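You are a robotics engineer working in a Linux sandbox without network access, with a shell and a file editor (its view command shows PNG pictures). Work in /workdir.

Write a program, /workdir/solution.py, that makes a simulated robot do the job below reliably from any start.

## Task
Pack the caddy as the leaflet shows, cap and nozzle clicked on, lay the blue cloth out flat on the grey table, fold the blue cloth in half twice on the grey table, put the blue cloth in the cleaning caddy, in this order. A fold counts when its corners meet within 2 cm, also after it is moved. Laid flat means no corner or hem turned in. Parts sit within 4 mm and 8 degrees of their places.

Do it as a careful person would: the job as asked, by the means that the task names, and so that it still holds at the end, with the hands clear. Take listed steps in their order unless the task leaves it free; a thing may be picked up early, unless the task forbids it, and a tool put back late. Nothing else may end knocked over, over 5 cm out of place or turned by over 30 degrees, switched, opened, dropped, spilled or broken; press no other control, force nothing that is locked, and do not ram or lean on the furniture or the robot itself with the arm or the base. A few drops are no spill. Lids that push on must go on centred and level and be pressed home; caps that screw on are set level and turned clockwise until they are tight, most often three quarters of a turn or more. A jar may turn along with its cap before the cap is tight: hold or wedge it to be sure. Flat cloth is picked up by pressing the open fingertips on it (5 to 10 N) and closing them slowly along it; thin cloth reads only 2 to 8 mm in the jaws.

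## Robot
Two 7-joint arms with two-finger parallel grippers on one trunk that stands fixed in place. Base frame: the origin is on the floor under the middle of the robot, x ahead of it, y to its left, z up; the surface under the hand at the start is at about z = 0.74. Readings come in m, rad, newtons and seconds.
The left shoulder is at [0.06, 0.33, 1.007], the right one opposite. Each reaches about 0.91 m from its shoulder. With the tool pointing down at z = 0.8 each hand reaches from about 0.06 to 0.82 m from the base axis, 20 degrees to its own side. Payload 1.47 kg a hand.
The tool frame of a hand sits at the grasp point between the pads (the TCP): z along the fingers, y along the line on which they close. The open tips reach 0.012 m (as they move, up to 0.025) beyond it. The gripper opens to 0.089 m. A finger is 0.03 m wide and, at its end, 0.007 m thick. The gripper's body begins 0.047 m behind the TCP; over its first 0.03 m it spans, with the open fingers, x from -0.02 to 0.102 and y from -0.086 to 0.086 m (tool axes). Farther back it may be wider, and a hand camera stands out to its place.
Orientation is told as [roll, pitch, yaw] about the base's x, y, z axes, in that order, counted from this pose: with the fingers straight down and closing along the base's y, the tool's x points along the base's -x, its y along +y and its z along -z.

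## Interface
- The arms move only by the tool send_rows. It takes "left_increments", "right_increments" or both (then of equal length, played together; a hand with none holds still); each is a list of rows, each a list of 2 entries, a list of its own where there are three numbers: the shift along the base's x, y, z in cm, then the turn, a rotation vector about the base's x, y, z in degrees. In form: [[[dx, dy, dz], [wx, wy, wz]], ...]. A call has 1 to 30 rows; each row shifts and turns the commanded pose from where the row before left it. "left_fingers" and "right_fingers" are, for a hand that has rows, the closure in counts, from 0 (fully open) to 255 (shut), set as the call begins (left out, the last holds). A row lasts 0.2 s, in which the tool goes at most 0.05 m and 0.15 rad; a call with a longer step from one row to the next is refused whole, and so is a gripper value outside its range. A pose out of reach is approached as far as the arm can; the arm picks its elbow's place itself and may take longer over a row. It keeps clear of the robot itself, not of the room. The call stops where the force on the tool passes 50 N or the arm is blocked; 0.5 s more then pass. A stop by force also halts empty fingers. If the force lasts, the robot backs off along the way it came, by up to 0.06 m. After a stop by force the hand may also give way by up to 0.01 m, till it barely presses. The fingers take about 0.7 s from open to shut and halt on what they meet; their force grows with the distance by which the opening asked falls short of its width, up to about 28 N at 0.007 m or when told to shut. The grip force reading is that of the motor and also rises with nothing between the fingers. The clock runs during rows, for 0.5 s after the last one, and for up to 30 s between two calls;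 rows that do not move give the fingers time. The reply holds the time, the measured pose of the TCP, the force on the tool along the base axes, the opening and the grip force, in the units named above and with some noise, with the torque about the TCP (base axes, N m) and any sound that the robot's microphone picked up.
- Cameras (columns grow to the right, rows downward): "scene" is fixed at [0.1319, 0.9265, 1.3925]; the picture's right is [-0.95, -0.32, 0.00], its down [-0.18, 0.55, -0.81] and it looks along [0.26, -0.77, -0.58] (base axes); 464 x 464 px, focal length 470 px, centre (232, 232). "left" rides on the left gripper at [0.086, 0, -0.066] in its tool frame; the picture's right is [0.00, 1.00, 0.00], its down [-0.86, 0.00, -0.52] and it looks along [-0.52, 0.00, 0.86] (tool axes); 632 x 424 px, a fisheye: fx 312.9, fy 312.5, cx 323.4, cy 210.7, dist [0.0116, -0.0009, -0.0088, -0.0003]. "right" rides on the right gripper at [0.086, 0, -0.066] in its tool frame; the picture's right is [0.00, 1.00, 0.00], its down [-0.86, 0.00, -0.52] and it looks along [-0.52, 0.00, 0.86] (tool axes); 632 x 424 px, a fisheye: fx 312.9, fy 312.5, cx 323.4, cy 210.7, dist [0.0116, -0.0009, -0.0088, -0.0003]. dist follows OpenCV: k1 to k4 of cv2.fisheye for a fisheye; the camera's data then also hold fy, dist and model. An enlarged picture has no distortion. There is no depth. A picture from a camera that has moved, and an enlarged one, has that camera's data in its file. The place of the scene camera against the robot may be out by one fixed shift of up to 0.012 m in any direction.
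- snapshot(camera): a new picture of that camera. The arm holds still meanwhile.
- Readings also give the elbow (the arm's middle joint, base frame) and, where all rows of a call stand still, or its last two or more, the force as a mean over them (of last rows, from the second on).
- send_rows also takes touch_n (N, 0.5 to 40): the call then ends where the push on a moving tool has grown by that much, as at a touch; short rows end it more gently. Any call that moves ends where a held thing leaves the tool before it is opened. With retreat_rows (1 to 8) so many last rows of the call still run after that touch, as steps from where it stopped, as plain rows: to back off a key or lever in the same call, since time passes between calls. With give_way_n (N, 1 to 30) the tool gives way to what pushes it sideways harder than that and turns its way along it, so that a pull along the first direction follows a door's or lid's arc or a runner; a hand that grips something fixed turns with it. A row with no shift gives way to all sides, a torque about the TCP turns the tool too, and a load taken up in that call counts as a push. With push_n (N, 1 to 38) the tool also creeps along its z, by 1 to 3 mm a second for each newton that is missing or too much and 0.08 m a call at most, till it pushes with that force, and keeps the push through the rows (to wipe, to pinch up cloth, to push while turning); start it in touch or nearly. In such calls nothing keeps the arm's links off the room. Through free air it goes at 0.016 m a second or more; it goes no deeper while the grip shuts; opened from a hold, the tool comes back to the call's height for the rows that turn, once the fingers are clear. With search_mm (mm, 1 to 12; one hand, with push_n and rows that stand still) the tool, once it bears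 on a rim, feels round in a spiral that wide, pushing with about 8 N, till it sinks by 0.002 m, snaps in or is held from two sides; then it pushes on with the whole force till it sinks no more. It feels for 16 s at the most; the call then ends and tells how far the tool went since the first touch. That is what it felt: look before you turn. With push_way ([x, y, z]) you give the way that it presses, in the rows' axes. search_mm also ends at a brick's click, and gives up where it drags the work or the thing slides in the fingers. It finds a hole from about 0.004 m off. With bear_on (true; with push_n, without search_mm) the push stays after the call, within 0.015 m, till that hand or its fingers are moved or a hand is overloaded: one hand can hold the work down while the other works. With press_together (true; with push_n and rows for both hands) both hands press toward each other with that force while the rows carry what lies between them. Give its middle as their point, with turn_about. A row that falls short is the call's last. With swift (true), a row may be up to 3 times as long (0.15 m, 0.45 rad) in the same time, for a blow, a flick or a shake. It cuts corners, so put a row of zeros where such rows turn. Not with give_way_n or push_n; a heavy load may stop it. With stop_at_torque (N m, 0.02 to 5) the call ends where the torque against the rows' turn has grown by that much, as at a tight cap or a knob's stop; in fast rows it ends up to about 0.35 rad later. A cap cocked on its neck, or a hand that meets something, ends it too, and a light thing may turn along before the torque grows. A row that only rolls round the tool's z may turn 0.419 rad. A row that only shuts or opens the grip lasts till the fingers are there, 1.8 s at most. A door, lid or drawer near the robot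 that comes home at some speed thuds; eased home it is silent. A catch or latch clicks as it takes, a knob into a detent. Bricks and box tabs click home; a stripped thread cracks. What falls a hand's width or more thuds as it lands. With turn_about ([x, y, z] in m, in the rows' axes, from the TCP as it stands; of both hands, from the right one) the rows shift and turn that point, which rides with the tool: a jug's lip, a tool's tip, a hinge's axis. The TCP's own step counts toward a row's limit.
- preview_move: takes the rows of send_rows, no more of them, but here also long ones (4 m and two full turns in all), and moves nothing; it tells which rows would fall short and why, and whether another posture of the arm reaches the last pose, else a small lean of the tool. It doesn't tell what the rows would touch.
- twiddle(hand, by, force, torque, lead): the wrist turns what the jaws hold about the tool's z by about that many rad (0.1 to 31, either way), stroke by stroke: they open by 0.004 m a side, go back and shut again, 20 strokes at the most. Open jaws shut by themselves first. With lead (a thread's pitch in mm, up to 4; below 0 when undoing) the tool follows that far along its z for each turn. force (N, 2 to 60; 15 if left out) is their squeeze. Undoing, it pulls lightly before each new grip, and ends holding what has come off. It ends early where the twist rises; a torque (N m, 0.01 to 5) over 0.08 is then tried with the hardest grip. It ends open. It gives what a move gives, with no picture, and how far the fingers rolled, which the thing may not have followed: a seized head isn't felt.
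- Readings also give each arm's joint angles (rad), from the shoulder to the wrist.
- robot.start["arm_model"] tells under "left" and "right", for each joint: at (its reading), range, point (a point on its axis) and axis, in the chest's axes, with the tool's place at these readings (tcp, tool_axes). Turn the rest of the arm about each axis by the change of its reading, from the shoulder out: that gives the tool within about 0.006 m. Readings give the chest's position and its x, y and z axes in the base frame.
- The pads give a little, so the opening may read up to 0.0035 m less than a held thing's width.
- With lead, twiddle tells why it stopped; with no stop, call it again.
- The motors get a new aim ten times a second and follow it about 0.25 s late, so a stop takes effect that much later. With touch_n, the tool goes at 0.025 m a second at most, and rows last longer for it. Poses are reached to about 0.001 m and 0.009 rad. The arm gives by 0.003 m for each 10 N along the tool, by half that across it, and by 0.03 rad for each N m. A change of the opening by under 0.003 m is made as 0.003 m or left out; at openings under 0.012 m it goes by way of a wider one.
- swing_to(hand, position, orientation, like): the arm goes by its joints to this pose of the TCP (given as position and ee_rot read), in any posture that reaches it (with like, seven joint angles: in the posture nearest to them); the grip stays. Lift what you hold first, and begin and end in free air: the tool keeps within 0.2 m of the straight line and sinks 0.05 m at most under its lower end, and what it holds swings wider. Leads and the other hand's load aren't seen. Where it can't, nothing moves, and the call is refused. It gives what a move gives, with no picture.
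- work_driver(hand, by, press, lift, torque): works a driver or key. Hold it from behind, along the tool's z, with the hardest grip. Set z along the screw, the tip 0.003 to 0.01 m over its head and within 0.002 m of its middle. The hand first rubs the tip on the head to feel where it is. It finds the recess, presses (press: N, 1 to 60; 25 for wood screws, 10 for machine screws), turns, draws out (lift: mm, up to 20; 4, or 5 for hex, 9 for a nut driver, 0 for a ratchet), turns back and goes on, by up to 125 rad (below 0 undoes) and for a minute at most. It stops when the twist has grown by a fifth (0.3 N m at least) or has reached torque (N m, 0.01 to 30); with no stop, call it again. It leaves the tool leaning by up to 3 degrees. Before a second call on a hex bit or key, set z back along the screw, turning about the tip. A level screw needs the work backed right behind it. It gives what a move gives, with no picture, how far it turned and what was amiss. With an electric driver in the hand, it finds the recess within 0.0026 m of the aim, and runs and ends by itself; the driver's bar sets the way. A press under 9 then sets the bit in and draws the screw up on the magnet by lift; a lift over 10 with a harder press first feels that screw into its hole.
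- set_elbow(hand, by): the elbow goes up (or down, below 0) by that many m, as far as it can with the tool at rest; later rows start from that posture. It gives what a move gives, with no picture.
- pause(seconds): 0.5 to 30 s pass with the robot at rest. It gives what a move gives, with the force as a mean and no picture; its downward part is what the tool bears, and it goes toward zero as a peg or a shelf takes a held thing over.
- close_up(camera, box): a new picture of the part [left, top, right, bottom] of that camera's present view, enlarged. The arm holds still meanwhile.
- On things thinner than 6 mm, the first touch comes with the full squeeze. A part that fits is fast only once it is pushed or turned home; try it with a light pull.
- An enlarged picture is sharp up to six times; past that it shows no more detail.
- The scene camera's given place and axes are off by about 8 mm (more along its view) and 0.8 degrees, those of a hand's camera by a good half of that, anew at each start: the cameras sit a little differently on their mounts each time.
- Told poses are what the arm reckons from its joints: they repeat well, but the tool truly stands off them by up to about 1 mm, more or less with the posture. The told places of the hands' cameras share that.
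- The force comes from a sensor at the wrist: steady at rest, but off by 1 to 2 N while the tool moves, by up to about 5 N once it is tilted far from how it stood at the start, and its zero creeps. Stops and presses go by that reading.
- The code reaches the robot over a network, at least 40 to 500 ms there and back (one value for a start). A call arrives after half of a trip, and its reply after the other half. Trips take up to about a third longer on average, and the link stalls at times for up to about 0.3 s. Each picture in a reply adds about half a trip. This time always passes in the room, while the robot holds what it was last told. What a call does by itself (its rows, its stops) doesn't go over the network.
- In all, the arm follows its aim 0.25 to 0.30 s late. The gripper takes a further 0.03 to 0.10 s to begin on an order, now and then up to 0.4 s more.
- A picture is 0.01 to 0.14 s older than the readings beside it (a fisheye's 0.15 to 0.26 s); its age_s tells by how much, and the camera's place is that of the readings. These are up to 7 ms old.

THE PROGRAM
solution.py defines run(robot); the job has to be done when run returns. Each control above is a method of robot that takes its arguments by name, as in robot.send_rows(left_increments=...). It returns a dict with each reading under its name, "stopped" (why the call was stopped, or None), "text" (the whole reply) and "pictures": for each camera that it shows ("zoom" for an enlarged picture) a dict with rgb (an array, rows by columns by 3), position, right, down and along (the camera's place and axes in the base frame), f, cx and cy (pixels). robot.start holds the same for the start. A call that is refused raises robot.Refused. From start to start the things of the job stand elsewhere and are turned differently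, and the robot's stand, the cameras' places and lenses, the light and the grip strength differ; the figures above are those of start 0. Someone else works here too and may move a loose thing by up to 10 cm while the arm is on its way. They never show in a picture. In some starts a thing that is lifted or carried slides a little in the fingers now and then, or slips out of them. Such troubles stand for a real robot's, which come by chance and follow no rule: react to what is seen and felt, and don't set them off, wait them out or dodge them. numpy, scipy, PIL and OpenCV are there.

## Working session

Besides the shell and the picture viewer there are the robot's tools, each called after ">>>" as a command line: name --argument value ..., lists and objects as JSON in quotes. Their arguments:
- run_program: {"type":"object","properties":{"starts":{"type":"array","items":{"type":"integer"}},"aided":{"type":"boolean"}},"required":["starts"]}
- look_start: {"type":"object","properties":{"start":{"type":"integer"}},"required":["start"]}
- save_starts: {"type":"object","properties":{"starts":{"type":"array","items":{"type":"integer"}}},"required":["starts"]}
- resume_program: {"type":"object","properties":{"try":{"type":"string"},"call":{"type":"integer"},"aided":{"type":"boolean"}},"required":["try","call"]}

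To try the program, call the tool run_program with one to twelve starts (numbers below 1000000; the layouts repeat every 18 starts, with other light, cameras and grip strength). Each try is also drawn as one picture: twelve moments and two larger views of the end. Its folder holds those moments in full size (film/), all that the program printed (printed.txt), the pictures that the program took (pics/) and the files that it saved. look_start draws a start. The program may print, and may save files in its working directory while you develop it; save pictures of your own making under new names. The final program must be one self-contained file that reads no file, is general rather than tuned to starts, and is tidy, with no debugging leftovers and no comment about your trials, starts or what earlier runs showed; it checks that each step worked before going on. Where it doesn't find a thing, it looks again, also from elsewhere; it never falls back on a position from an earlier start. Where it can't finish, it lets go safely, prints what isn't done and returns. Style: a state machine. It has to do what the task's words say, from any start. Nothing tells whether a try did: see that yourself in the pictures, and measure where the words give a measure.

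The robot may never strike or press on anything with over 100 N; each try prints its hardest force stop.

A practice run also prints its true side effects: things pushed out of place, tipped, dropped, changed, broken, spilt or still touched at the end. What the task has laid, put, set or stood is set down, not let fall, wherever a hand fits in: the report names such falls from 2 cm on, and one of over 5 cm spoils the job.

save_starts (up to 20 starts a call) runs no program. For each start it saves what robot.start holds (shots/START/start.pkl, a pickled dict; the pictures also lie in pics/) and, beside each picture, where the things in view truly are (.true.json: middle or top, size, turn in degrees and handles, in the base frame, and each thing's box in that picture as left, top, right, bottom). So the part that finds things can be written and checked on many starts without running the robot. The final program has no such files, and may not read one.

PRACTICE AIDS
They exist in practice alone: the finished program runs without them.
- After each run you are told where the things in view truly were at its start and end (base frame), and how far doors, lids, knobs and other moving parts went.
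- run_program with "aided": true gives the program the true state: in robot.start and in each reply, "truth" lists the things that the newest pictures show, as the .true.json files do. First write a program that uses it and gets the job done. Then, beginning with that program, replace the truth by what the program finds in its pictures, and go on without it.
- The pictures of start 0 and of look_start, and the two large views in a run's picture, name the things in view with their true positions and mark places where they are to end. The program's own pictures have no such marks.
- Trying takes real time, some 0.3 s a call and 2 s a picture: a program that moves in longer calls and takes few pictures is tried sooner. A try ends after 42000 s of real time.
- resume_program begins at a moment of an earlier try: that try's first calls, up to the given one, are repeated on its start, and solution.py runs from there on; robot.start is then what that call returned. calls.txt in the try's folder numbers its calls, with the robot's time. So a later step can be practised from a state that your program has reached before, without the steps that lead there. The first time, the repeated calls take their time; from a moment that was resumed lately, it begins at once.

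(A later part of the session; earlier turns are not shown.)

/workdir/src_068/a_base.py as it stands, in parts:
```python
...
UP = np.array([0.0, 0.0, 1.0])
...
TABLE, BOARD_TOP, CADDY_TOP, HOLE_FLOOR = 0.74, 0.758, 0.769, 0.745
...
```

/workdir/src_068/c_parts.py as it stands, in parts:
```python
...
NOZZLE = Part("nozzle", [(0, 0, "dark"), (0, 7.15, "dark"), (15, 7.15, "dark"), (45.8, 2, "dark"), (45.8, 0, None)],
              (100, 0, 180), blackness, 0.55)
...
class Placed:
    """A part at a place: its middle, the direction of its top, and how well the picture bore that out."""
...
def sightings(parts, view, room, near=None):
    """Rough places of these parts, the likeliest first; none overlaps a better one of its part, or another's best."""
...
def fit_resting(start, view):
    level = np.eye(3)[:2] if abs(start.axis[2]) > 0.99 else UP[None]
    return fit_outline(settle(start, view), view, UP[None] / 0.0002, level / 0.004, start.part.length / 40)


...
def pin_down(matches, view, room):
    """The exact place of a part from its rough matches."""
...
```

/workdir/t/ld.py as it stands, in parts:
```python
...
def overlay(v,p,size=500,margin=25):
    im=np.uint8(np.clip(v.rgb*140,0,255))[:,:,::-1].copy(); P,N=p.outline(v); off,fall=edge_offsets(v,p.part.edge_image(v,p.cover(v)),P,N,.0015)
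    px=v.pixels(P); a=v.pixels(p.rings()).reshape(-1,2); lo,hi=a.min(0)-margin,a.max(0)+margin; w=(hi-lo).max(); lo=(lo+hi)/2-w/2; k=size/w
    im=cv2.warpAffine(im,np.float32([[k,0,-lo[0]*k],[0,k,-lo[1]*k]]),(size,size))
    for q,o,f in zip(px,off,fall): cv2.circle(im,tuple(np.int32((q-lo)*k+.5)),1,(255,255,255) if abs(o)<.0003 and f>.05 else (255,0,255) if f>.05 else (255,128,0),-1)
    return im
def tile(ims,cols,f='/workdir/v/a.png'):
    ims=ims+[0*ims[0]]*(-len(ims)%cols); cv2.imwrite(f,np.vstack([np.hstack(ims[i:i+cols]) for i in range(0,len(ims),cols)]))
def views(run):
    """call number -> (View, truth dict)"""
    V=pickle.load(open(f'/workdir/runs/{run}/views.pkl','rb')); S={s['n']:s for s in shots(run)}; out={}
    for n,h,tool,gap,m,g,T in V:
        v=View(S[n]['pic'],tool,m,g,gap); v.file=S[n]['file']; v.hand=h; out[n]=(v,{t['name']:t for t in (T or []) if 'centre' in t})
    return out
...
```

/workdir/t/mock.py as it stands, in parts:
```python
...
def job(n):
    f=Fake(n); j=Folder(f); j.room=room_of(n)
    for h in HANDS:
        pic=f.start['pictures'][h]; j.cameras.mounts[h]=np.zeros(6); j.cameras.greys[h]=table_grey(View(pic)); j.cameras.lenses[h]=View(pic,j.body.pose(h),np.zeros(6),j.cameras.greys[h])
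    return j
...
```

View /workdir/v/a.png

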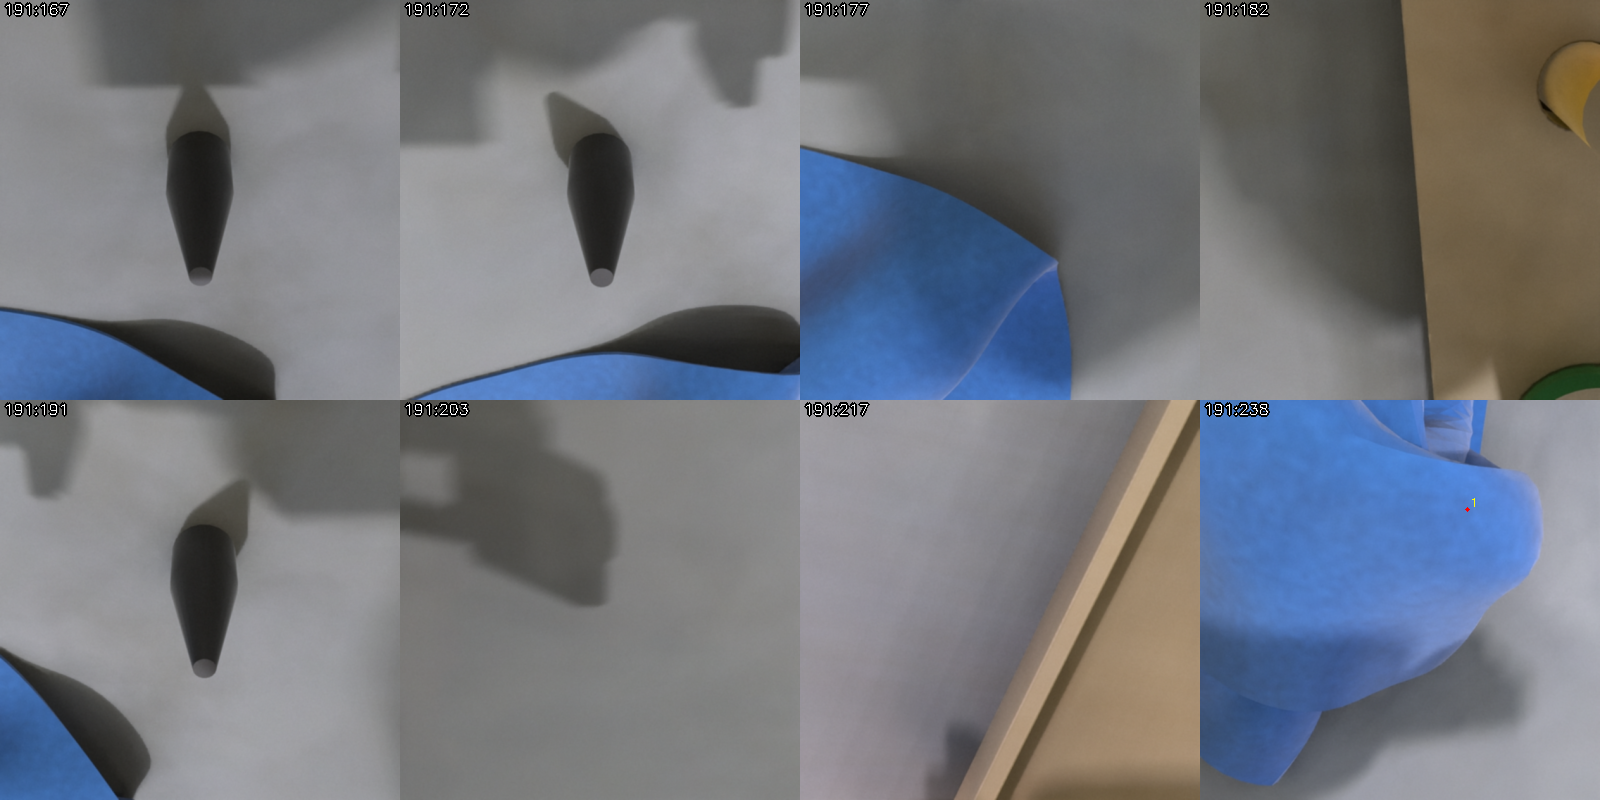

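```bash
cd /workdir && cat src/g_pack.py
```

```text
# ---------------------------------------------------------------- moving about

class GiveUp(Exception):
    """The job can't be finished; the message says why."""


def overhead(x, y, z=1.16, lean=31):
    """The pose that has the hand's camera over that point; at the usual lean it looks straight down."""
    R = tool_axes(0.0, np.radians(lean))
    return np.array([x, y, z]) - R @ [0.086, 0, -0.066], R


def is_low(R):
    """Whether a hand turned like that sees what is before it at a grazing angle."""
    return R[2, 2] > -0.62 or R[2, 0] < -0.3


LOAD_HEADROOM = 0.045
PARKED = {hand: (np.array([0.25, 0.64 * side, 1.02]), tool_axes(0.6 * side)) for hand, side in SIDE.items()}
LOOKOUTS = [(0.42, 0.33), (0.58, 0.2), (0.34, 0.0), (0.42, -0.4), (0.58, -0.15), (0.34, 0.47), (0.52, 0.5),
            (0.5, -0.58)]


class Worker:
    """What every stage of the job needs: safe travel, looking round, and a count of attempts."""

    def __init__(self, robot):
        self.body = Body(robot)
        self.cameras = Cameras(self.body)
        self.room = Room([arm.shoulder for arm in self.body.arms.values()])
        self.attempts = Counter()

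    def attempt(self, what, limit):
        self.attempts[what] += 1
        if self.attempts[what] > limit:
            raise GiveUp(f"could not {what}")
        return self.attempts[what]

    def go(self, routes, step=Body.STEP, gap=None, **options):
        gaps = None if gap is None else dict.fromkeys(routes, gap)
        return self.body.follow(self.body.through(routes, step), gaps, **options)

    def shift(self, hands, shifts, step=Body.STEP, gap=None, **options):
        """Moves the hands through places that are given from where each of them is."""
        routes = {hand: [(self.body.at(hand) + shift, None) for shift in shifts] for hand in hands}
        return self.go(routes, step, gap, **options)

    def off_shoulder(self, hand, places, turns):
        """Those places on a way, moved forward where the fingers or the camera would cut close by the other arm."""
        x, y, _ = (np.array([places, places + turns @ [0.1, 0, -0.06]]) - self.body.arms[other(hand)].shoulder).T
        apart, ramp = np.hypot(x, y), 0.03 * np.arange(len(places))[:, None]
        keep = np.minimum(np.minimum(apart[0] + ramp, apart[-1] + ramp[::-1]), 0.26)
        short = (np.sqrt(np.maximum(keep ** 2 - y ** 2, 0)) - x) * (apart < keep - 1e-6)
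        return places + short.max(1, initial=0)[:, None] * heading(0)

    def route(self, hand, p, R, obstacles, load):
        """Poses from here to there, raised wherever the hand would pass too close over something; a load gets more
        room, since it may swing down between the pads."""
        way = [self.body.pose(hand)] + self.body.way_round(hand, p, R, 12)
        places, turns = (np.array(column) for column in zip(*way))
        places = self.off_shoulder(hand, places, turns)
        points = np.concatenate(hand_shape(0.03, max(self.body.gap(hand), 0.03) if load is not None else FULL_GAP))
        points, headroom = (points, 0.02) if load is None else (np.r_[points, load], LOAD_HEADROOM)
        lifts = np.maximum(headroom - obstacles.clearance(places, turns, points, 0.02), 0)
        lifts = np.max([np.roll(np.pad(lifts, 1), by) for by in (-1, 0, 1)], axis=0)[1:-1]
        return list(zip(places + lifts[:, None] * UP, turns)) + [(p, R)]

    def change_posture(self, hand, p, R):
        """Lifts the hand well clear and swings the arm into its usual posture on the way to a pose."""
        def aloft(p, R):
            places = np.linspace(at_height(p, 1.02), [0.42, 0.25 * SIDE[hand], 1.02], 6)
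            arm = self.body.arms[hand]
            return places[np.minimum(arm.slack(arm.postures(places, np.array([R] * 6))), 0.25).argmax()], R

        here, turned = self.body.pose(hand)
        if here[2] < 1.0:
            rising = [(at_height(here, max(here[2], 0.93)), None), aloft(here, turned)]
            self.go({hand: rising})
        self.body.swing(hand, *aloft(p, R))

    def path_to(self, hand, p, R, obstacles, load):
        path = self.body.rows_along(hand, self.route(hand, p, R, obstacles, load)) + [(p, R)] * 2
        if self.body.keeps_posture(hand, path):
            return path
        self.change_posture(hand, p, R)
        return self.body.rows_along(hand, self.route(hand, p, R, obstacles, load)) + [(p, R)] * 2

    def travel(self, goals, load=None, but=(), gaps=None):
        """Takes hands to poses clear of everything known, and tells whether they got there. A hand that is held up by
        the robot itself is drawn out into the open, so that its next way starts free."""
        away = {hand: goal for hand, goal in goals.items() if not self.body.is_at(hand, *goal)}
        gaps = gaps or {}
        paths = {hand: [goals[hand]] * 2 for hand, gap in gaps.items() if abs(self.body.gap(hand) - gap) > 0.003}
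        if away:
            obstacles = Obstacles(self.room.heights(but))
            paths |= {hand: self.path_to(hand, *goal, obstacles, load) for hand, goal in away.items()}
        if paths and self.body.follow(paths, {hand: gap for hand, gap in gaps.items() if hand in paths})["stopped"]:
            return False
        for hand, goal in goals.items():
            if not self.body.is_at(hand, *goal, 0.005) and self.body.is_at(hand, *goal, 0.03):
                self.body.move(hand, *goal)
            elif list(paths) == [hand] and self.body.is_held_up() and self.body.at(hand)[2] > 0.88:
                self.shift([hand], [0.07 * heading(0)])
        return all(self.body.is_at(hand, *goal, 0.005) for hand, goal in goals.items())

    def park(self, hand):
        """Takes a hand out of the other's way."""
        for _ in range(3):
            if not self.body.is_at(hand, *PARKED[hand], 0.03):
                self.travel({hand: PARKED[hand]}, gaps={hand: FULL_GAP})
            if SIDE[hand] * self.body.at(hand)[1] > 0.5:
                return
        raise GiveUp(f"could not take the {hand} hand out of the other's way")

    def look_down_on(self, x, y):
        hand = "left" if y >= 0 else "right"
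        if SIDE[hand] * self.body.at(other(hand))[1] > -0.3 or abs(y) < 0.1:
            self.park(other(hand))
        self.travel({hand: overhead(x, y)}, gaps={hand: FULL_GAP})
        return self.cameras.look(hand)

    def see_slab(self, slab, view, hidden=False):
        """Finds the caddy or the board anew in a wide view; what is packed in the caddy moves with it."""
        rough = spot_slab(slab, view, self.room)
        laid = fit_slab(rough, view, self.room.hides(view) | hidden)
        if rough.score > 0.45 and laid.score > 0.55:
            self.room.lay(laid)
        return rough.score > 0.45 and laid.score > 0.55

    def confirm_slab(self, slab, view, hidden):
        """Tells whether a view shows the caddy or the board about where it was, and notes its exact place."""
        laid = fit_slab(self.room.slabs[slab], view, self.room.hides(view) | hidden)
        if laid.score > 0.55:
            self.room.lay(laid)
        return laid.score > 0.55

    def push_board(self, side, costs, distance):
        """Pushes against one of the board's long sides with the shut fingers of the left hand, at the best of those
        places along it."""
        board, arm, ways = self.room.slabs[BOARD], self.body.arms["left"], list(product(costs, (1, -1)))
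        p = np.array([at_height(board.place([side * 0.064, along, 0]), TABLE + 0.032) for along, _ in ways])
        R = np.array([tool_axes(board.yaw + flip * np.pi / 2) for _, flip in ways])
        clear = Obstacles(self.room.heights()).clearance(p, R, np.concatenate(hand_shape(0, 0)), 0.0025) > 0
        best = np.argmax(np.minimum(arm.slack(arm.postures(p, R)), 0.3) + clear - [costs[along] for along, _ in ways])
        p, R, push = p[best], R[best], -side * heading(board.yaw)
        self.park("right")
        if not self.travel({"left": (p + 0.035 * UP, R)}, gaps={"left": 0}):
            return
        if not self.body.move("left", p, R, step=0.005, touch_n=4)["stopped"]:
            self.body.move("left", p + distance * push, R, step=0.005, touch_n=15)
        self.go({"left": [(p, R), (p + 0.06 * UP, R)]})

    def see_parts(self, view):
        """Notes where the loose parts are, and gives all their sightings. A standing brush hardly shows from above,
        so the board's hole counts as a sighting of it, to be checked from close by like any other."""
        found = [matches[0] for matches in sightings(set(PARTS) - self.room.packed, view, self.room)]
        if BOARD in self.room.slabs and not self.attempts["carry the brush"]:
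            in_hole = at_height(self.room.slabs[BOARD].centre, HOLE_FLOOR + BRUSH.length / 2)
            found.append(Placed(BRUSH, in_hole, UP, 0.48))
        for placed in sorted(found, key=lambda placed: merit(placed) - self.room.doubt(placed)):
            if merit(placed) - self.room.doubt(placed) > 0.3:
                self.room.parts[placed.part] = placed
        return found


# ---------------------------------------------------------------- packing the caddy

STEM_PROBES = 0.0012 * np.array([(0, 0), (-2, 0), (2, 0), (-1, 1.7), (1, -1.7), (-1, -1.7), (1, 1.7), (-4, 0), (4, 0),
                                 (-6, 0), (6, 0), (-3, 1.7), (-3, -1.7), (3, 1.7), (3, -1.7), (-8, 0), (8, 0)])


class Packer(Worker):
    """The states that take the five parts to their places, in the leaflet's order."""

    def __init__(self, robot):
        super().__init__(robot)
        self.part = self.trip = self.held = self.last_seen = None
        self.failed, self.false_leads, self.clicked = [], [], False

    def look_round(self):
        """Learns how the cameras sit and finds the caddy, the board, the parts and the cloth."""
        self.travel({hand: overhead(0.57, 0.22 * side) for hand, side in SIDE.items()}, gaps=BOTH_OPEN)
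        far = {hand: self.cameras.calibrate(hand) for hand in HANDS}
        self.travel({"left": overhead(*LOOKOUTS[0]), "right": overhead(*LOOKOUTS[3])})
        near = {hand: self.cameras.look(hand) for hand in HANDS}
        for slab, hand in ((CADDY, "right"), (BOARD, "left")):
            any(self.see_slab(slab, view) for view in (near[hand], far[hand], far[other(hand)]))
        for view in (*near.values(), *far.values()):
            self.room.see_cloth(view)
        self.see_parts(far["left"])
        self.see_parts(near["left"])
        return self.next_part if CADDY in self.room.slabs else self.find_caddy

    def find_caddy(self):
        x, y = LOOKOUTS[(2 + self.attempt("find the caddy", 6)) % len(LOOKOUTS)]
        return self.next_part if self.see_slab(CADDY, self.look_down_on(x, y)) else self.find_caddy

    def next_part(self):
        part = next((part for part in PARTS if part not in self.room.packed), None)
        if part is not self.part:
            self.part, self.last_seen, self.failed, self.false_leads = part, self.room.parts.get(part), [], []
        if part is None:
            return self.after_packing
        return self.reach_for_part if part is SPRAY and part in self.room.parts else self.find_part

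    def note_place(self, placed):
        self.room.parts[self.part] = self.last_seen = placed

    def find_part(self):
        """Looks from above, first near where the part was last seen and then from elsewhere. A lead that has come to
        nothing counts for less, and for nearly nothing if it is far from there."""
        near = np.array(LOOKOUTS[0]) if self.last_seen is None else self.last_seen.centre[:2]
        self.attempt(f"find the {self.part.name}", 14)

        def astray(placed):
            return min(np.linalg.norm(placed.centre[:2] - near), 0.3)

        def promise(placed):
            misled = sum(np.linalg.norm((placed.centre - lead)[:2]) < 0.025 for lead in self.false_leads)
            return merit(placed) - (0.15 + astray(placed)) * misled

        for x, y in sorted(LOOKOUTS, key=lambda lookout: np.linalg.norm(lookout - near)):
            view = self.look_down_on(x, y)
            self.see_slab(BOARD if y > 0 else CADDY, view)
            self.room.see_cloth(view)
            leads = [placed for placed in self.see_parts(view) if placed.part is self.part and promise(placed) > 0.33]
            if leads:
                self.room.parts[self.part] = max(leads, key=lambda placed: promise(placed) - 1.3 * astray(placed))
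                return self.reach_for_part
        self.false_leads = []
        return self.find_part

    def see_seated(self, view):
        """The part at its place in the caddy, if that is what the picture shows."""
        self.confirm_slab(CADDY, view, seat_of(self.part, self.room).cover(view))
        seen = fit_outline(seat_of(self.part, self.room), view, np.eye(3) / 0.003, np.eye(3)[:2] / 0.02,
                           floor=CADDY_TOP + 0.003)
        return seen if seen.score > 0.4 and self.is_seated(seen) else None

    def see_part(self, hand, expected):
        """The exact place of the part, looked for where it should be and then in the whole view."""
        def promise(place):
            placed, rough_score = place
            return placed.score + 1.5 * rough_score - 2.5 * min(np.linalg.norm(placed.centre - expected.centre), 0.1)

        for points in (expected.rings(), None):
            view = self.cameras.look(hand, points, 0.025)
            if np.linalg.norm(expected.centre - seat_of(self.part, self.room).centre) < 0.045:
                seen = self.see_seated(view)
                if seen is not None:
                    return seen
            rivals = {self.part, CAP} if self.part is SPRAY else {self.part}
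            leads = [m for m in sightings(rivals, view, self.room, expected.centre) if m[0].part is self.part]
            leads = leads[:3] + [by_edges(expected, view, self.room)] * (points is not None)
            places = [(pin_down(matches, view, self.room), matches[0].score) for matches in leads if matches]
            best, _ = max(places, key=promise, default=(replace(expected, score=0.0), 0))
            if self.part is BRUSH:
                best = self.see_brush_askew(best, expected, view) or best
            if best.score > self.part.fair_fit:
                self.see_surroundings(view, best)
                return best if points is not None else replace(best, score=0.0)
        return None

    def see_brush_askew(self, best, expected, view):
        """The brush as it leans in the board's or the caddy's hole, unless the best fit has it upright in there."""
        for slab, own in ((BOARD, np.zeros(3)), (CADDY, [*HOLES[BRUSH][:2], 0])):
            laid = self.room.slabs.get(slab)
            near = laid is not None and np.linalg.norm((laid.place(own) - expected.centre)[:2]) < 0.04
            if near and self.confirm_slab(slab, view, best.cover(view)):
                hole = self.room.slabs[slab].place(own)
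                if best.score > BRUSH.fair_fit and best.tilt < 0.1 and np.linalg.norm((best.centre - hole)[:2]) < 0.005:
< truncated lines 274-327 >
... = arm.postures(p, R)
        effort = np.nan_to_num(np.abs(q - self.body.joints(hand)).sum(1))
        best = np.argmax(np.minimum(arm.slack(q), 0.4) - 0.02 * effort)
        return p[best], R[best]

    def make_room(self):
        """Pushes the board a little away from a part that lies too close to it for a finger."""
        placed, board = self.room.parts[self.part], self.room.slabs.get(BOARD)
        self.attempt(f"get at the {self.part.name}", 3)
        beside = board is not None and (np.abs(board.own(placed.centre)[:2]) < BOARD.outline[2, :2] + 0.05).all()
        if not beside or placed.centre[2] - placed.part.rise(placed.axis) > TABLE + 0.006:
            return self.find_part
        x, y, _ = board.own(placed.centre)
        places = [y + way * (placed.part.length / 2 + apart) for way, apart in product((-1, 1), (0.025, 0.05))]
        self.push_board(np.sign(x), {along: abs(along - y) + 5 * along ** 2 for along in places}, 0.034)
        return self.find_part

    def is_seated(self, placed):
        seat = seat_of(placed.part, self.room)
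        return np.linalg.norm(placed.centre - seat.centre) < 0.005 and angle(placed.axis, seat.axis) < 0.12

    def holds_part(self):
        width = self.trip.grip.width(self.part)
        return 0.7 * width < self.body.gap(self.trip.hand) < width + 0.003

    def grasp_part(self):
        hand, pick, placed = self.trip.hand, self.trip.pick, self.room.parts[self.part]
        self.attempt(f"pick up the {self.part.name}", 9)
        before = pick.p - 0.03 * pick.R[:, 2]
        self.go({hand: [(stand_off(pick.p, pick.R), pick.R), (before, None)]}, 0.015, pick.opening)
        self.body.move(hand, pick.p, pick.R, step=0.005, touch_n=4)
        if self.body.is_at(hand, pick.p, pick.R, 0.0025):
            self.body.still([hand], 1, {hand: 0})
            if self.holds_part():
                p, R = self.body.pose(hand)
                self.held = Placed(self.part, (placed.centre - p) @ R * [1, 0, 1], unit(placed.axis @ R * [1, 0, 1]))
                return self.carry_part
        self.failed.append((hand, pick.p, pick.R))
        self.let_go(hand, pick.opening)
        return self.reach_for_part

    def let_go(self, hand, opening):
        p, R = self.body.pose(hand)
        self.body.still([hand], 1, {hand: opening})
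        self.go({hand: [(p - 0.03 * R[:, 2], R), (stand_off(p, R, 0.01), R)]}, 0.015)

    def in_hand(self):
        p, R = self.body.pose(self.trip.hand)
        return Placed(self.part, p + R @ self.held.centre, R @ self.held.axis)

    def pose_for(self, target, R):
        """The tool pose, turned as little as may be from R, that has the held part at the target."""
        axis = R @ self.held.axis
        R = turn(unit(np.cross(axis, target.axis)) * angle(axis, target.axis)) @ R
        return target.centre - R @ self.held.centre, R

    def carry_to(self, p, R):
        return self.travel({self.trip.hand: (p, R)}, self.held.rings(8).reshape(-1, 3), but=(self.part,))

    def carry_part(self):
        """Takes the part before its seat or over its stopover; a low hand first has a look at the seat from above."""
        trip, hand = self.trip, self.trip.hand
        self.attempt(f"carry the {self.part.name}", 14)
        if trip.final and is_low(trip.place.R):
            camera_side = azimuth_of(np.cross(UP, trip.place.R[:, 1]))
            R = np.array([tool_axes(camera_side, lean) for lean in (0.35, 0.1, -0.15, -0.35)])
            mouth, arm = trip.target.at(ENTRY[self.part]), self.body.arms[hand]
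            p = mouth - R @ [0.05, 0, 0.12]
            steepest = np.minimum(arm.slack(arm.postures(p, R)), 0.08).argmax()
            arrived = self.carry_to(p[steepest], R[steepest])
            if arrived and self.holds_part() and not self.see_seat(self.cameras.look(hand, mouth, 0.075)):
                return self.find_seat
        target = seat_of(self.part, self.room) if trip.final else trip.target
        p, R = self.pose_for(target, trip.place.R)
        goal = stand_off(p, R, ENTRY[self.part] + 0.02) if trip.final else p + LOAD_HEADROOM * UP
        arrived = self.holds_part() and self.carry_to(goal, R)
        if not self.holds_part():
            return self.part_dropped
        if not arrived:
            self.failed.append((hand, trip.place.p, trip.place.R))
            return self.replan_carry(well_held=not self.body.has_bumped(hand))
        return self.aim_part if trip.final else self.set_part_down

    def replan_carry(self, well_held=True):
        """Finds another end for the trip; a part that is badly held or won't go in is put down, to be taken afresh."""
        to_seat = well_held and self.attempts[f"seat the {self.part.name}"] % 3 != 2 and self.base_is_packed()
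        trip = Planner(self.body, self.room, self.part, self.failed).onward(self.trip, to_seat)
        if trip is None:
            raise GiveUp(f"found nowhere to put the {self.part.name}")
        self.trip = trip
        return self.carry_part

    def base_is_packed(self):
        return self.part not in BASES or BASES[self.part][0] in self.room.packed

    def part_dropped(self):
        below = at_height(self.in_hand().centre, TABLE + self.part.radius)
        self.note_place(Placed(self.part, below, heading(0)))
        self.false_leads, self.held = [], None
        return self.find_part

    def feel_down(self, hand, p, R):
        """Lowers the hand towards a pose till it meets something, and tells how far above the pose that was."""
        self.body.move(hand, p - 0.002 * UP, R, step=0.003, touch_n=3)
        return self.body.at(hand)[2] - p[2]

    def press(self, hand, force, rows, **options):
        """Bears down with that force, and notes the click of a part that goes home."""
        reply = self.body.still([hand], rows, push_n=force, push_way=[0, 0, -1], **options)
        self.clicked |= any(sound in reply["text"] for sound in ("snap", "click"))

    def set_part_down(self):
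        hand, target = self.trip.hand, self.trip.target
        self.attempts[f"move the {self.part.name} on"] += 1
        p, R = self.pose_for(target, self.trip.place.R)
        landed = self.body.move(hand, p + 0.012 * UP, R, step=0.005, touch_n=7)["stopped"]
        if not landed and self.feel_down(hand, p, R) < -0.0015:
            self.press(hand, 2, 2)
        self.release()
        return self.reach_for_part if self.base_is_packed() else self.next_part

    def release(self):
        self.note_place(self.in_hand())
        self.held = None
        self.let_go(self.trip.hand, self.trip.place.opening)

    def see_held(self, view):
        """Finds how the part sits in the fingers by now: it can only have slid and turned along the pads."""
        seen = fit_held(self.in_hand(), view)
        if seen.score > 0.45:
            p, R = view.tool
            self.held = Placed(self.part, (seen.centre - p) @ R * [1, 0, 1], seen.axis @ R)
        return seen

    def see_seat(self, view):
        """Finds the caddy, or the bottle that takes the part, where it was expected."""
        in_place = self.confirm_slab(CADDY, view, self.in_hand().cover(view))
        if self.part not in BASES:
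            return in_place
        base = fit_outline(self.room.parts[BASES[self.part][0]], view, UP[None] / 0.0005, np.eye(3)[:2] / 0.01,
                           floor=CADDY_TOP + 0.003, hidden=self.in_hand().cover(view))
        if base.score > 0.5:
            self.room.parts[base.part] = base
        return base.score > 0.5 or in_place and shows_shoulder(base, view)

    def aim_part(self):
        """Looks at the part in the hand and at its seat, which may have been moved meanwhile."""
        hand, seat = self.trip.hand, seat_of(self.part, self.room)
        view = self.cameras.look(hand, np.concatenate([seat.rings(), self.in_hand().rings()]), 0.035)
        if self.see_held(view).score < 0.3 and self.part is CAP and wrong_way_round(self.in_hand(), view):
            return self.replan_carry(well_held=False)
        return self.seat_part if is_low(view.tool[1]) or self.see_seat(view) else self.find_seat

    def find_seat(self):
        """Looks for the caddy from high up, past the held part; a bottle that has left it is no longer packed."""
        hand, tries = self.trip.hand, self.attempt(f"see where the {self.part.name} goes", 6)
        x, y = self.room.slabs[CADDY].centre[:2] + [-0.09, 0.07 * SIDE[hand] * (1 - tries % 2)]
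        self.carry_to(*overhead(x, y, 1.2))
        view = self.cameras.look(hand)
        base, hidden = BASES[self.part][0] if self.part in BASES else None, self.in_hand().cover(view)
        found = self.see_slab(CADDY, view, hidden) or self.confirm_slab(CADDY, view, hidden)
        if found and base and not shows_shoulder(self.room.parts[base], view):
            self.room.packed.discard(base)
        return self.replan_carry if self.holds_part() else self.part_dropped

    def seat_part(self):
        """Feels the part into its place, searching round where it lands on the rim, and presses a push fit home."""
        hand, seat, entry = self.trip.hand, seat_of(self.part, self.room), ENTRY[self.part]
        tries, pushed_on = self.attempt(f"seat the {self.part.name}", 7), self.part in BASES
        p, R = self.pose_for(seat, self.trip.place.R)
        above = p + (entry + 0.008) * UP
        self.go({hand: [(above + 0.008 * UP, R), (above, None), (above, None)]}, 0.02)
        if not self.holds_part():
            return self.part_dropped

        def on_rim():
            return not self.clicked and self.body.at(hand)[2] - p[2] > 0.7 * entry

        self.clicked = False
        if self.part is NOZZLE:
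            met = self.find_stem(hand, p, R)
        else:
            met = self.feel_down(hand, p, R) > -0.0012 or not pushed_on
        if met and self.part is NOZZLE:
            self.push_home(hand)
        if met and (on_rim() or self.part is NOZZLE and not self.clicked):
            self.press(hand, 36 if pushed_on else 8, 3, search_mm=5)
        if met and pushed_on:
            self.push_home(hand)
        elif met and self.body.at(hand)[2] - p[2] > 0.0015:
            self.press(hand, 5, 2)
        if not met or on_rim():
            self.body.move(hand, above + 0.015 * UP, R, step=0.01)
            self.failed += [(hand, self.trip.place.p, self.trip.place.R)] * (tries > 1)
            return self.find_seat
        self.release()
        return self.check_seat

    def find_stem(self, hand, p, R):
        """Touches down round the aim till the nozzle sinks deeper at some places than at others, and leaves it at the
        middle of those: only there is its mouth over the stem. Pushed anywhere else, it would tip in the fingers."""
        def touch(place):
            z = p[2] + max(ENTRY[NOZZLE], *heights) + 0.004
            self.go({hand: [(at_height(self.body.at(hand), z), R), (at_height(place, z), R)]})
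            return self.feel_down(hand, place, R)

        forward = unit(at_height(R[:, 2] + 0.1 * R[:, 0], 0))
        todo = list(p + STEM_PROBES @ [forward, np.cross(UP, forward)])
        places, heights = [], []
        while todo and np.ptp(heights or 0) < 0.0012:
            place = todo.pop(0)
            height = touch(place) if heights else self.feel_down(hand, place, R)
            if height > 0.004:
                places, heights = places + [place], heights + [height]
            elif heights:
                todo = [other_place for other_place in todo if np.linalg.norm(other_place - place) > 0.007]
            else:
                return False
        deep = np.array(places)[np.array(heights) <= max(min(heights), max(heights) - 0.0009)]
        return np.allclose(deep, place) or touch(deep.mean(0)) > 0.004

    def push_home(self, hand):
        """Pushes hard unless the part has clicked already, and takes the load off again."""
        if not self.clicked:
            self.press(hand, 37, 6)
        if self.body.force(hand)[2] > 5:
            self.press(hand, 2, 2)

    def check_seat(self):
        """Looks whether the part is in its place; for a push fit it is the click that counts."""
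        hand, seat = self.trip.hand, seat_of(self.part, self.room)
        self.body.still([hand], 1, {hand: FULL_GAP})
        seen = self.see_seated(self.cameras.look(hand, seat.rings(), 0.04))
        if seen is None and self.part not in BASES:
            return self.reach_for_part
        self.room.parts[self.part] = seen or seat_of(self.part, self.room)
        return self.note_packed

    def note_packed(self):
        if self.part in BASES and not self.clicked:
            return self.press_home
        self.room.packed.add(self.part)
        self.clicked = False
        return self.next_part

    def press_home(self):
        """Sets a part that hasn't clicked yet upright between the pads, from two sides, and presses on its top."""
        hand, seat, arm = "right", seat_of(self.part, self.room), self.body.arms["right"]
        self.attempt(f"click the {self.part.name} on", 4)
        R = np.array([tool_axes(azimuth) for azimuth in np.arange(12) * np.pi / 6])
        width = 2 * self.part.radius
        p = seat.at(0.006) + tip_length(width) * UP
        slack = arm.slack(arm.postures(np.array([p] * 12), R))
        best = np.argmax(np.min([np.roll(slack, by) for by in range(4)], axis=0))
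        self.park("left")
        self.body.move(hand, self.body.at(hand) + 0.02 * UP)
        if not self.travel({hand: (p + 0.06 * UP, R[best])}, gaps={hand: FULL_GAP}):
            return self.reach_for_part
        for turned, last in ((R[best], False), (R[best - 3], True)):
            self.body.move(hand, p + 0.06 * UP, turned)
            if not self.body.move(hand, p + 0.004 * UP, turned, step=0.005, touch_n=4)["stopped"]:
                self.body.still([hand], 1, {hand: 0})
            is_there = abs(self.body.gap(hand) - width) < 0.004
            if is_there and last:
                self.press(hand, 18, 3)
                self.press(hand, 2, 2)
            self.let_go(hand, FULL_GAP)
            if not is_there:
                return self.find_base
        p = seat.at(self.part.length) + tip_length(0) * UP + 0.0035 * turned[:, 1] * (self.part is NOZZLE)
        self.body.move(hand, p + 0.025 * UP, gap=0, step=0.002)
        if self.feel_down(hand, p - 0.003 * UP, turned) > 0:
            self.push_home(hand)
            self.clicked |= abs(self.body.at(hand)[2] - p[2]) < 0.0015
        self.body.move(hand, p + 0.04 * UP, turned, step=0.02)
        self.trip = replace(self.trip, hand=hand)
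        return self.check_seat

    def find_base(self):
        """The fingers didn't find the part on its bottle: either the caddy has been moved, or the part has come off."""
        before = seat_of(self.part, self.room).centre
        self.see_slab(CADDY, self.look_down_on(*before[:2]))
        moved = np.linalg.norm(seat_of(self.part, self.room).centre - before) > 0.005
        return self.press_home if moved else self.find_part
```

```bash
cd /workdir && cat > t/nz0.py <<'E'
exec(open('/workdir/t/mock.py').read().split("if sys.argv[0]")[0]); 
exec(open('/workdir/t/ld.py').read().split("np.set_printoptions")[1].split('\n',1)[1])
V=views('068_start191'); j=job(11); ims=[]
for n in (167,172,191):
    v,T=V[n]; true=np.array(T['blower nozzle']['centre']); t=time.time()
    L=sightings({NOZZLE},v,j.room,true)
    F=[pin_down(m,v,j.room) for m in L]
    print(n,true,[[(np.round((p.centre-true)*1000).tolist(),round(np.degrees(p.tilt)),round(p.score,2)) for p in m[:3]] for m in L],[(np.round((p.centre-true)*1000,1).tolist(),round(np.degrees(p.tilt)),round(p.score,2)) for p in F])
    p=Placed(NOZZLE,np.array([*true[:2],TABLE+NOZZLE.length/2]),UP)
    f=fit_resting(p,v); print('   from truth',np.round((f.centre-true)*1000,1),f.score)
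    ims+=[overlay(v,p,400),overlay(v,f,400)]
tile(ims,6)
E
python3 t/nz0.py
```

```text
167 [ 0.515 -0.116  0.763] [[([-12.0, -0.0, -17.0], 100, np.float64(0.83)), ([4.0, -0.0, -0.0], 0, np.float64(0.82)), ([1.0, -0.0, -17.0], 100, np.float64(0.72))], [([-56.0, 3.0, -17.0], 100, np.float64(0.79)), ([-62.0, -8.0, -17.0], 100, np.float64(0.68)), ([-56.0, 3.0, -17.0], 100, np.float64(0.68))]] [([-1.3, -0.4, -5.3], 3, 0.5), ([-64.2, -8.1, -17.1], 100, 0.28)]
   from truth [ 0.3  0.1 -0.1] 0.3611111044883728
172 [ 0.515 -0.116  0.763] [[([4.0, -2.0, -0.0], 0, np.float64(0.83)), ([-10.0, 6.0, -17.0], 100, np.float64(0.8)), ([11.0, -6.0, -0.0], 180, np.float64(0.67))], [([-57.0, 2.0, -17.0], 100, np.float64(0.8)), ([-58.0, 1.0, -17.0], 100, np.float64(0.71)), ([-64.0, -9.0, -17.0], 100, np.float64(0.66))]] [([-1.6, 1.1, -6.2], 3, 0.47), ([-57.2, 4.2, -17.1], 100, 0.38)]
   from truth [-0.  -0.3 -0.1] 0.3888888955116272
191 [ 0.515 -0.116  0.763] [[([4.0, 1.0, -0.0], 0, np.float64(0.8)), ([-9.0, -6.0, -17.0], 100, np.float64(0.78)), ([4.0, -1.0, -17.0], 100, np.float64(0.65))], [([-55.0, 5.0, -17.0], 100, np.float64(0.76)), ([-53.0, 6.0, -17.0], 100, np.float64(0.63)), ([-62.0, -7.0, -17.0], 100, np.float64(0.6))]] [([-1.1, -0.9, -5.5], 3, 0.44), ([-62.0, -6.8, -17.1], 100, 0.29)]
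   from truth [ 0.2  0.1 -0.1] 0.3055555522441864
```

View /workdir/v/a.png

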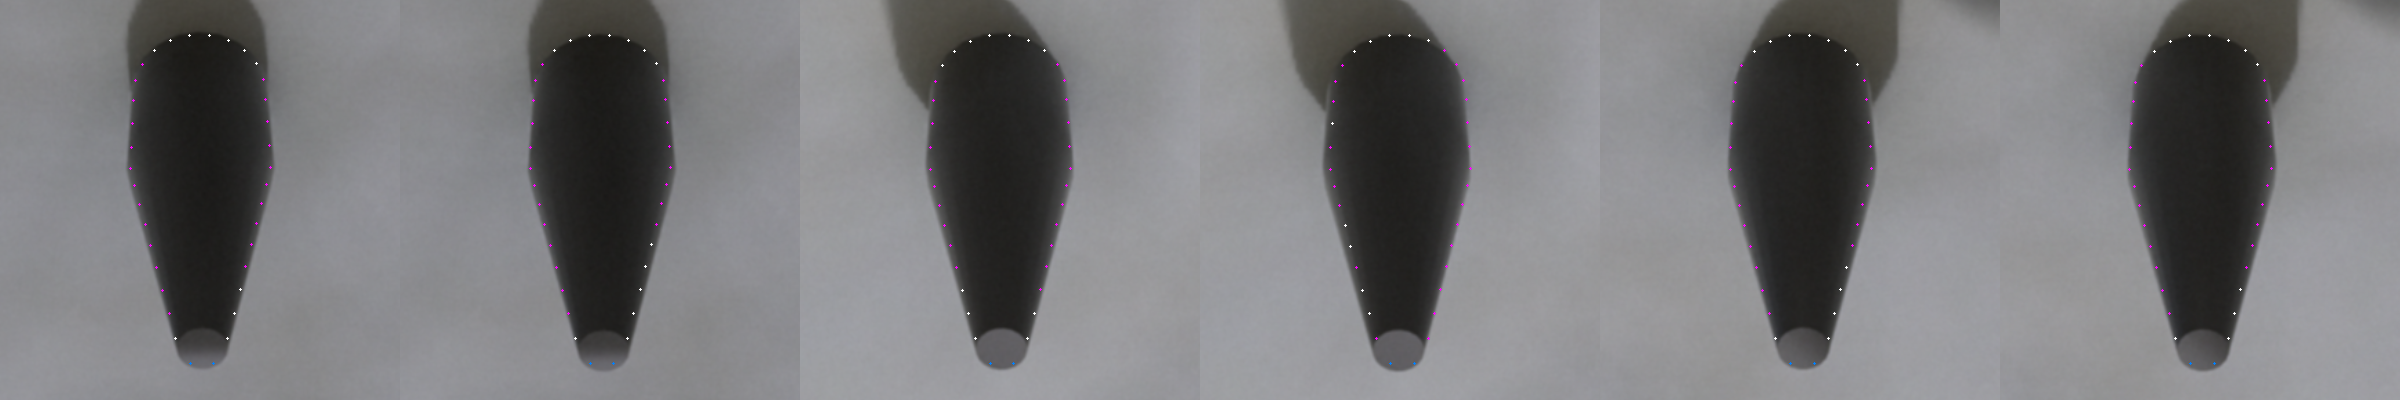

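```bash
cd /workdir && sed -n 268,332p src/g_pack.py; cat t/nzr.py; grep -n "def edge_offsets" -A45 src/b_sight.py
```

```text
        for slab, own in ((BOARD, np.zeros(3)), (CADDY, [*HOLES[BRUSH][:2], 0])):
            laid = self.room.slabs.get(slab)
            near = laid is not None and np.linalg.norm((laid.place(own) - expected.centre)[:2]) < 0.04
            if near and self.confirm_slab(slab, view, best.cover(view)):
                hole = self.room.slabs[slab].place(own)
                if best.score > BRUSH.fair_fit and best.tilt < 0.1 and np.linalg.norm((best.centre - hole)[:2]) < 0.005:
                    return None
                askew = askew_in(hole, BRUSH, view)
                return askew if askew.score > best.score - 0.03 and askew.tilt > 0.1 else None
        return None

    def see_surroundings(self, view, seen):
        """Sets right what a close view of a part shows of the board and of the other loose parts."""
        if BOARD in self.room.slabs:
            self.confirm_slab(BOARD, view, seen.cover(view))
        for part in set(self.room.parts) - self.room.packed - {seen.part}:
            if ruled_out(self.room.parts[part], view, seen):
                del self.room.parts[part]

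    def plan(self):
        patience = 1 - min(self.attempts[f"move the {self.part.name} on"], 3) / 3
        return Planner(self.body, self.room, self.part, self.failed).plan(self.room.parts[self.part], patience)

    def reach_for_part(self):
        """Brings a hand before the part and has a close look; goes on when the plan still holds after it."""
        self.attempt(f"reach the {self.part.name}", 22)
        expected, trip = self.room.parts[self.part], self.plan()
        if trip is None:
            hand = "left" if expected.centre[1] > 0 else "right"
            goal = self.viewpoint(hand, expected.centre)
        else:
            hand, goal = trip.hand, (stand_off(trip.pick.p, trip.pick.R), trip.pick.R)
        self.park(other(hand))
        if not self.travel({hand: goal}, gaps={hand: FULL_GAP}) and trip is not None:
            self.failed.append((hand, trip.pick.p, trip.pick.R))
            return self.reach_for_part
        seen = self.see_part(hand, expected)
        if seen is None:
            self.false_leads.append(expected.centre)
            self.failed += [(hand, trip.pick.p, trip.pick.R)] if trip else []
            return self.find_part
        self.note_place(seen)
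        if seen.score:
            self.false_leads = [lead for lead in self.false_leads if np.linalg.norm((lead - seen.centre)[:2]) > 0.02]
        if self.is_seated(seen):
            return self.note_packed
        self.trip = self.plan()
        if self.trip is None:
            return self.make_room if seen.score else self.reach_for_part
        pick = self.trip.pick
        is_before = self.trip.hand == hand and self.body.is_at(hand, stand_off(pick.p, pick.R), pick.R, 0.035)
        ready = seen.score and is_before
        return self.grasp_part if ready else self.reach_for_part

    def viewpoint(self, hand, point):
        """An easy pose from which the hand's camera has that point near the middle of its picture."""
        arm = self.body.arms[hand]
        R = np.array([tool_axes(azimuth, lean) for azimuth in np.arange(12) * np.pi / 6 for lean in (0.15, 0.5)])
        p = at_height(point, max(point[2], TABLE + 0.03)) - 0.12 * R[..., 2]
        q = arm.postures(p, R)
        effort = np.nan_to_num(np.abs(q - self.body.joints(hand)).sum(1))
        best = np.argmax(np.minimum(arm.slack(q), 0.4) - 0.02 * effort)
        return p[best], R[best]

    def make_room(self):
exec(open('/workdir/t/ld.py').read())
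from multiprocessing import Pool
import re
def one(run):
    try: V=views(run); log=open(f'/workdir/runs/{run}/log.txt').read()
    except Exception as e: return []
    out=[]; room=Room([np.array([.06,.33,1.007]),np.array([.06,-.33,1.007])])
    S=[(int(m.group(1)),m.group(2),m.group(3),m.start()) for m in re.finditer(r'^#(\d+) t=\S+ real=\S+ ([A-Z_]+) (\S+)',log,re.M)]
    for (a,s,p,pos),(b,*_) in zip(S,S[1:]):
        if s!='REACH_FOR_PART' or p!='nozzle': continue
        for name,slab in (('tan',CADDY),('wood',BOARD)):
            ms=list(re.finditer(r'slab %s True \[\s*(\S+)\s+(\S+)\s+(\S+?)\s*\] (\S+)'%name,log[:pos]))
            if ms: m=ms[-1]; room.slabs[slab]=Laid(slab,np.array([float(x) for x in m.groups()[:3]]),np.radians(float(m.group(4))))
        for n in V:
            v,T=V[n]
            if not(a<n<=b) or v.fisheye is not None or 'blower nozzle' not in T: continue
            t=T['blower nozzle']; true=np.array(t['centre'])
            if true[2]>.8: continue
            L=sightings({NOZZLE},v,room,true)[:1]
            for m in L:
                p=pin_down(m,v,room); out.append((run,n,t['tilt'],round(np.degrees(p.tilt)),round(p.score,2),round(1000*np.linalg.norm(p.centre-true),1)))
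    return out
if __name__=='__main__':
    runs=[os.path.basename(os.path.dirname(f)) for f in sorted(glob.glob('/workdir/runs/06*/views.pkl'))]
    with Pool(2) as p: R=sum(p.map(one,runs),[])
    print(len(R)); 
    for r in R:
        if r[3]>150 or r[5]>4: print(r)
118:def edge_offsets(view, image, points, normals, reach):
119-    """How far along each normal the image falls most steeply, and by how much over three pixels."""
120-    grain = view.grain(points.mean(0))
121-    count = int(np.clip(2 * reach / grain, 8, 60))
122-    steps = np.linspace(-reach, reach, count + 1)
123-    probes = points[:, None] + steps[:, None] * normals[:, None]
124-    half = max(1.5 * grain, reach / count) * normals[:, None]
125-    fall = np.nan_to_num(view.sample(image, probes - half) - view.sample(image, probes + half))
126-    best = (fall * (1 - 0.4 * (steps / reach) ** 2)).argmax(1)
127-    rows, inner = np.arange(len(points)), np.clip(best, 1, count - 1)
128-    before, peak, after = fall[rows, inner - 1], fall[rows, inner], fall[rows, inner + 1]
129-    fine = np.clip((before - after) / np.minimum(2 * (before - 2 * peak + after), -1e-6), -1, 1)
130-    return steps[inner] + fine * (steps[1] - steps[0]), np.where(best == inner, peak, 0.0)
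131-
132-
133-def edge_equations(view, image, points, normals, pivot, reach, contrast=0.06):
134-    """Linear equations for the shift and turn that take a model's edges onto the picture's."""
135-    offsets, fall = edge_offsets(view, image, points, normals, reach)
136-    rays = unit(points + offsets[:, None] * normals - view.origin)
137-    planes = unit(normals - (normals * rays).sum(1, keepdims=True) * rays)
138-    rows = np.c_[planes, np.cross(points - pivot, planes)]
139-    return rows, ((view.origin - points) * planes).sum(1), np.clip(fall / contrast - 1, 0, 1)
140-
141-
142-def robust_solution(rows, misses, trust, scale, prior_rows, prior_misses):
143-    """Least squares that sets far misses aside; the priors are in units of their own spread."""
144-    step = np.zeros(rows.shape[1])
145-    for width in (4, 2, 1, 1, 1):
146-        weights = trust / (1 + ((misses - rows @ step) / (width * scale)) ** 2) ** 2 / (3 * scale) ** 2
147-        step = np.linalg.solve(rows.T @ (weights[:, None] * rows) + prior_rows.T @ prior_rows,
148-                               rows.T @ (weights * misses) + prior_rows.T @ prior_misses)
149-    return step, float((trust * (np.abs(misses - rows @ step) < 2 * scale)).mean())
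150-
151-
152-def finger_edges():
153-    """Points on the open fingers' outline in the tool frame, with the edges' directions and outsides."""
154-    edges = [((15, 51.7, -3), (15, 51.7, 8), (0, 1, 0)), ((15, 52.8, -26), (15, 52.8, -8), (0, 1, 0)),
155-             ((15, 47, 11.1), (15, 50.2, 11.1), (0, 0, 1)), ((-11, 44.35, 11.7), (9, 44.35, 11.7), (0, 0, 1)),
156-             ((-15.1, 44.35, -18), (-15.1, 44.35, 7), (-1, 0, 0))]
157-    rows = np.concatenate([np.c_[np.linspace(a, b, 10) / 1000, [np.subtract(b, a)] * 10, [n] * 10]
158-                           for a, b, n in edges])
159-    return np.split(np.r_[rows, rows * np.tile([1, -1, 1], 3)], 3, axis=1)
160-
161-
162-def rough_mount(view):
163-    """The camera's shift on its mount, from where the dark fingers stand in a whole picture."""
```

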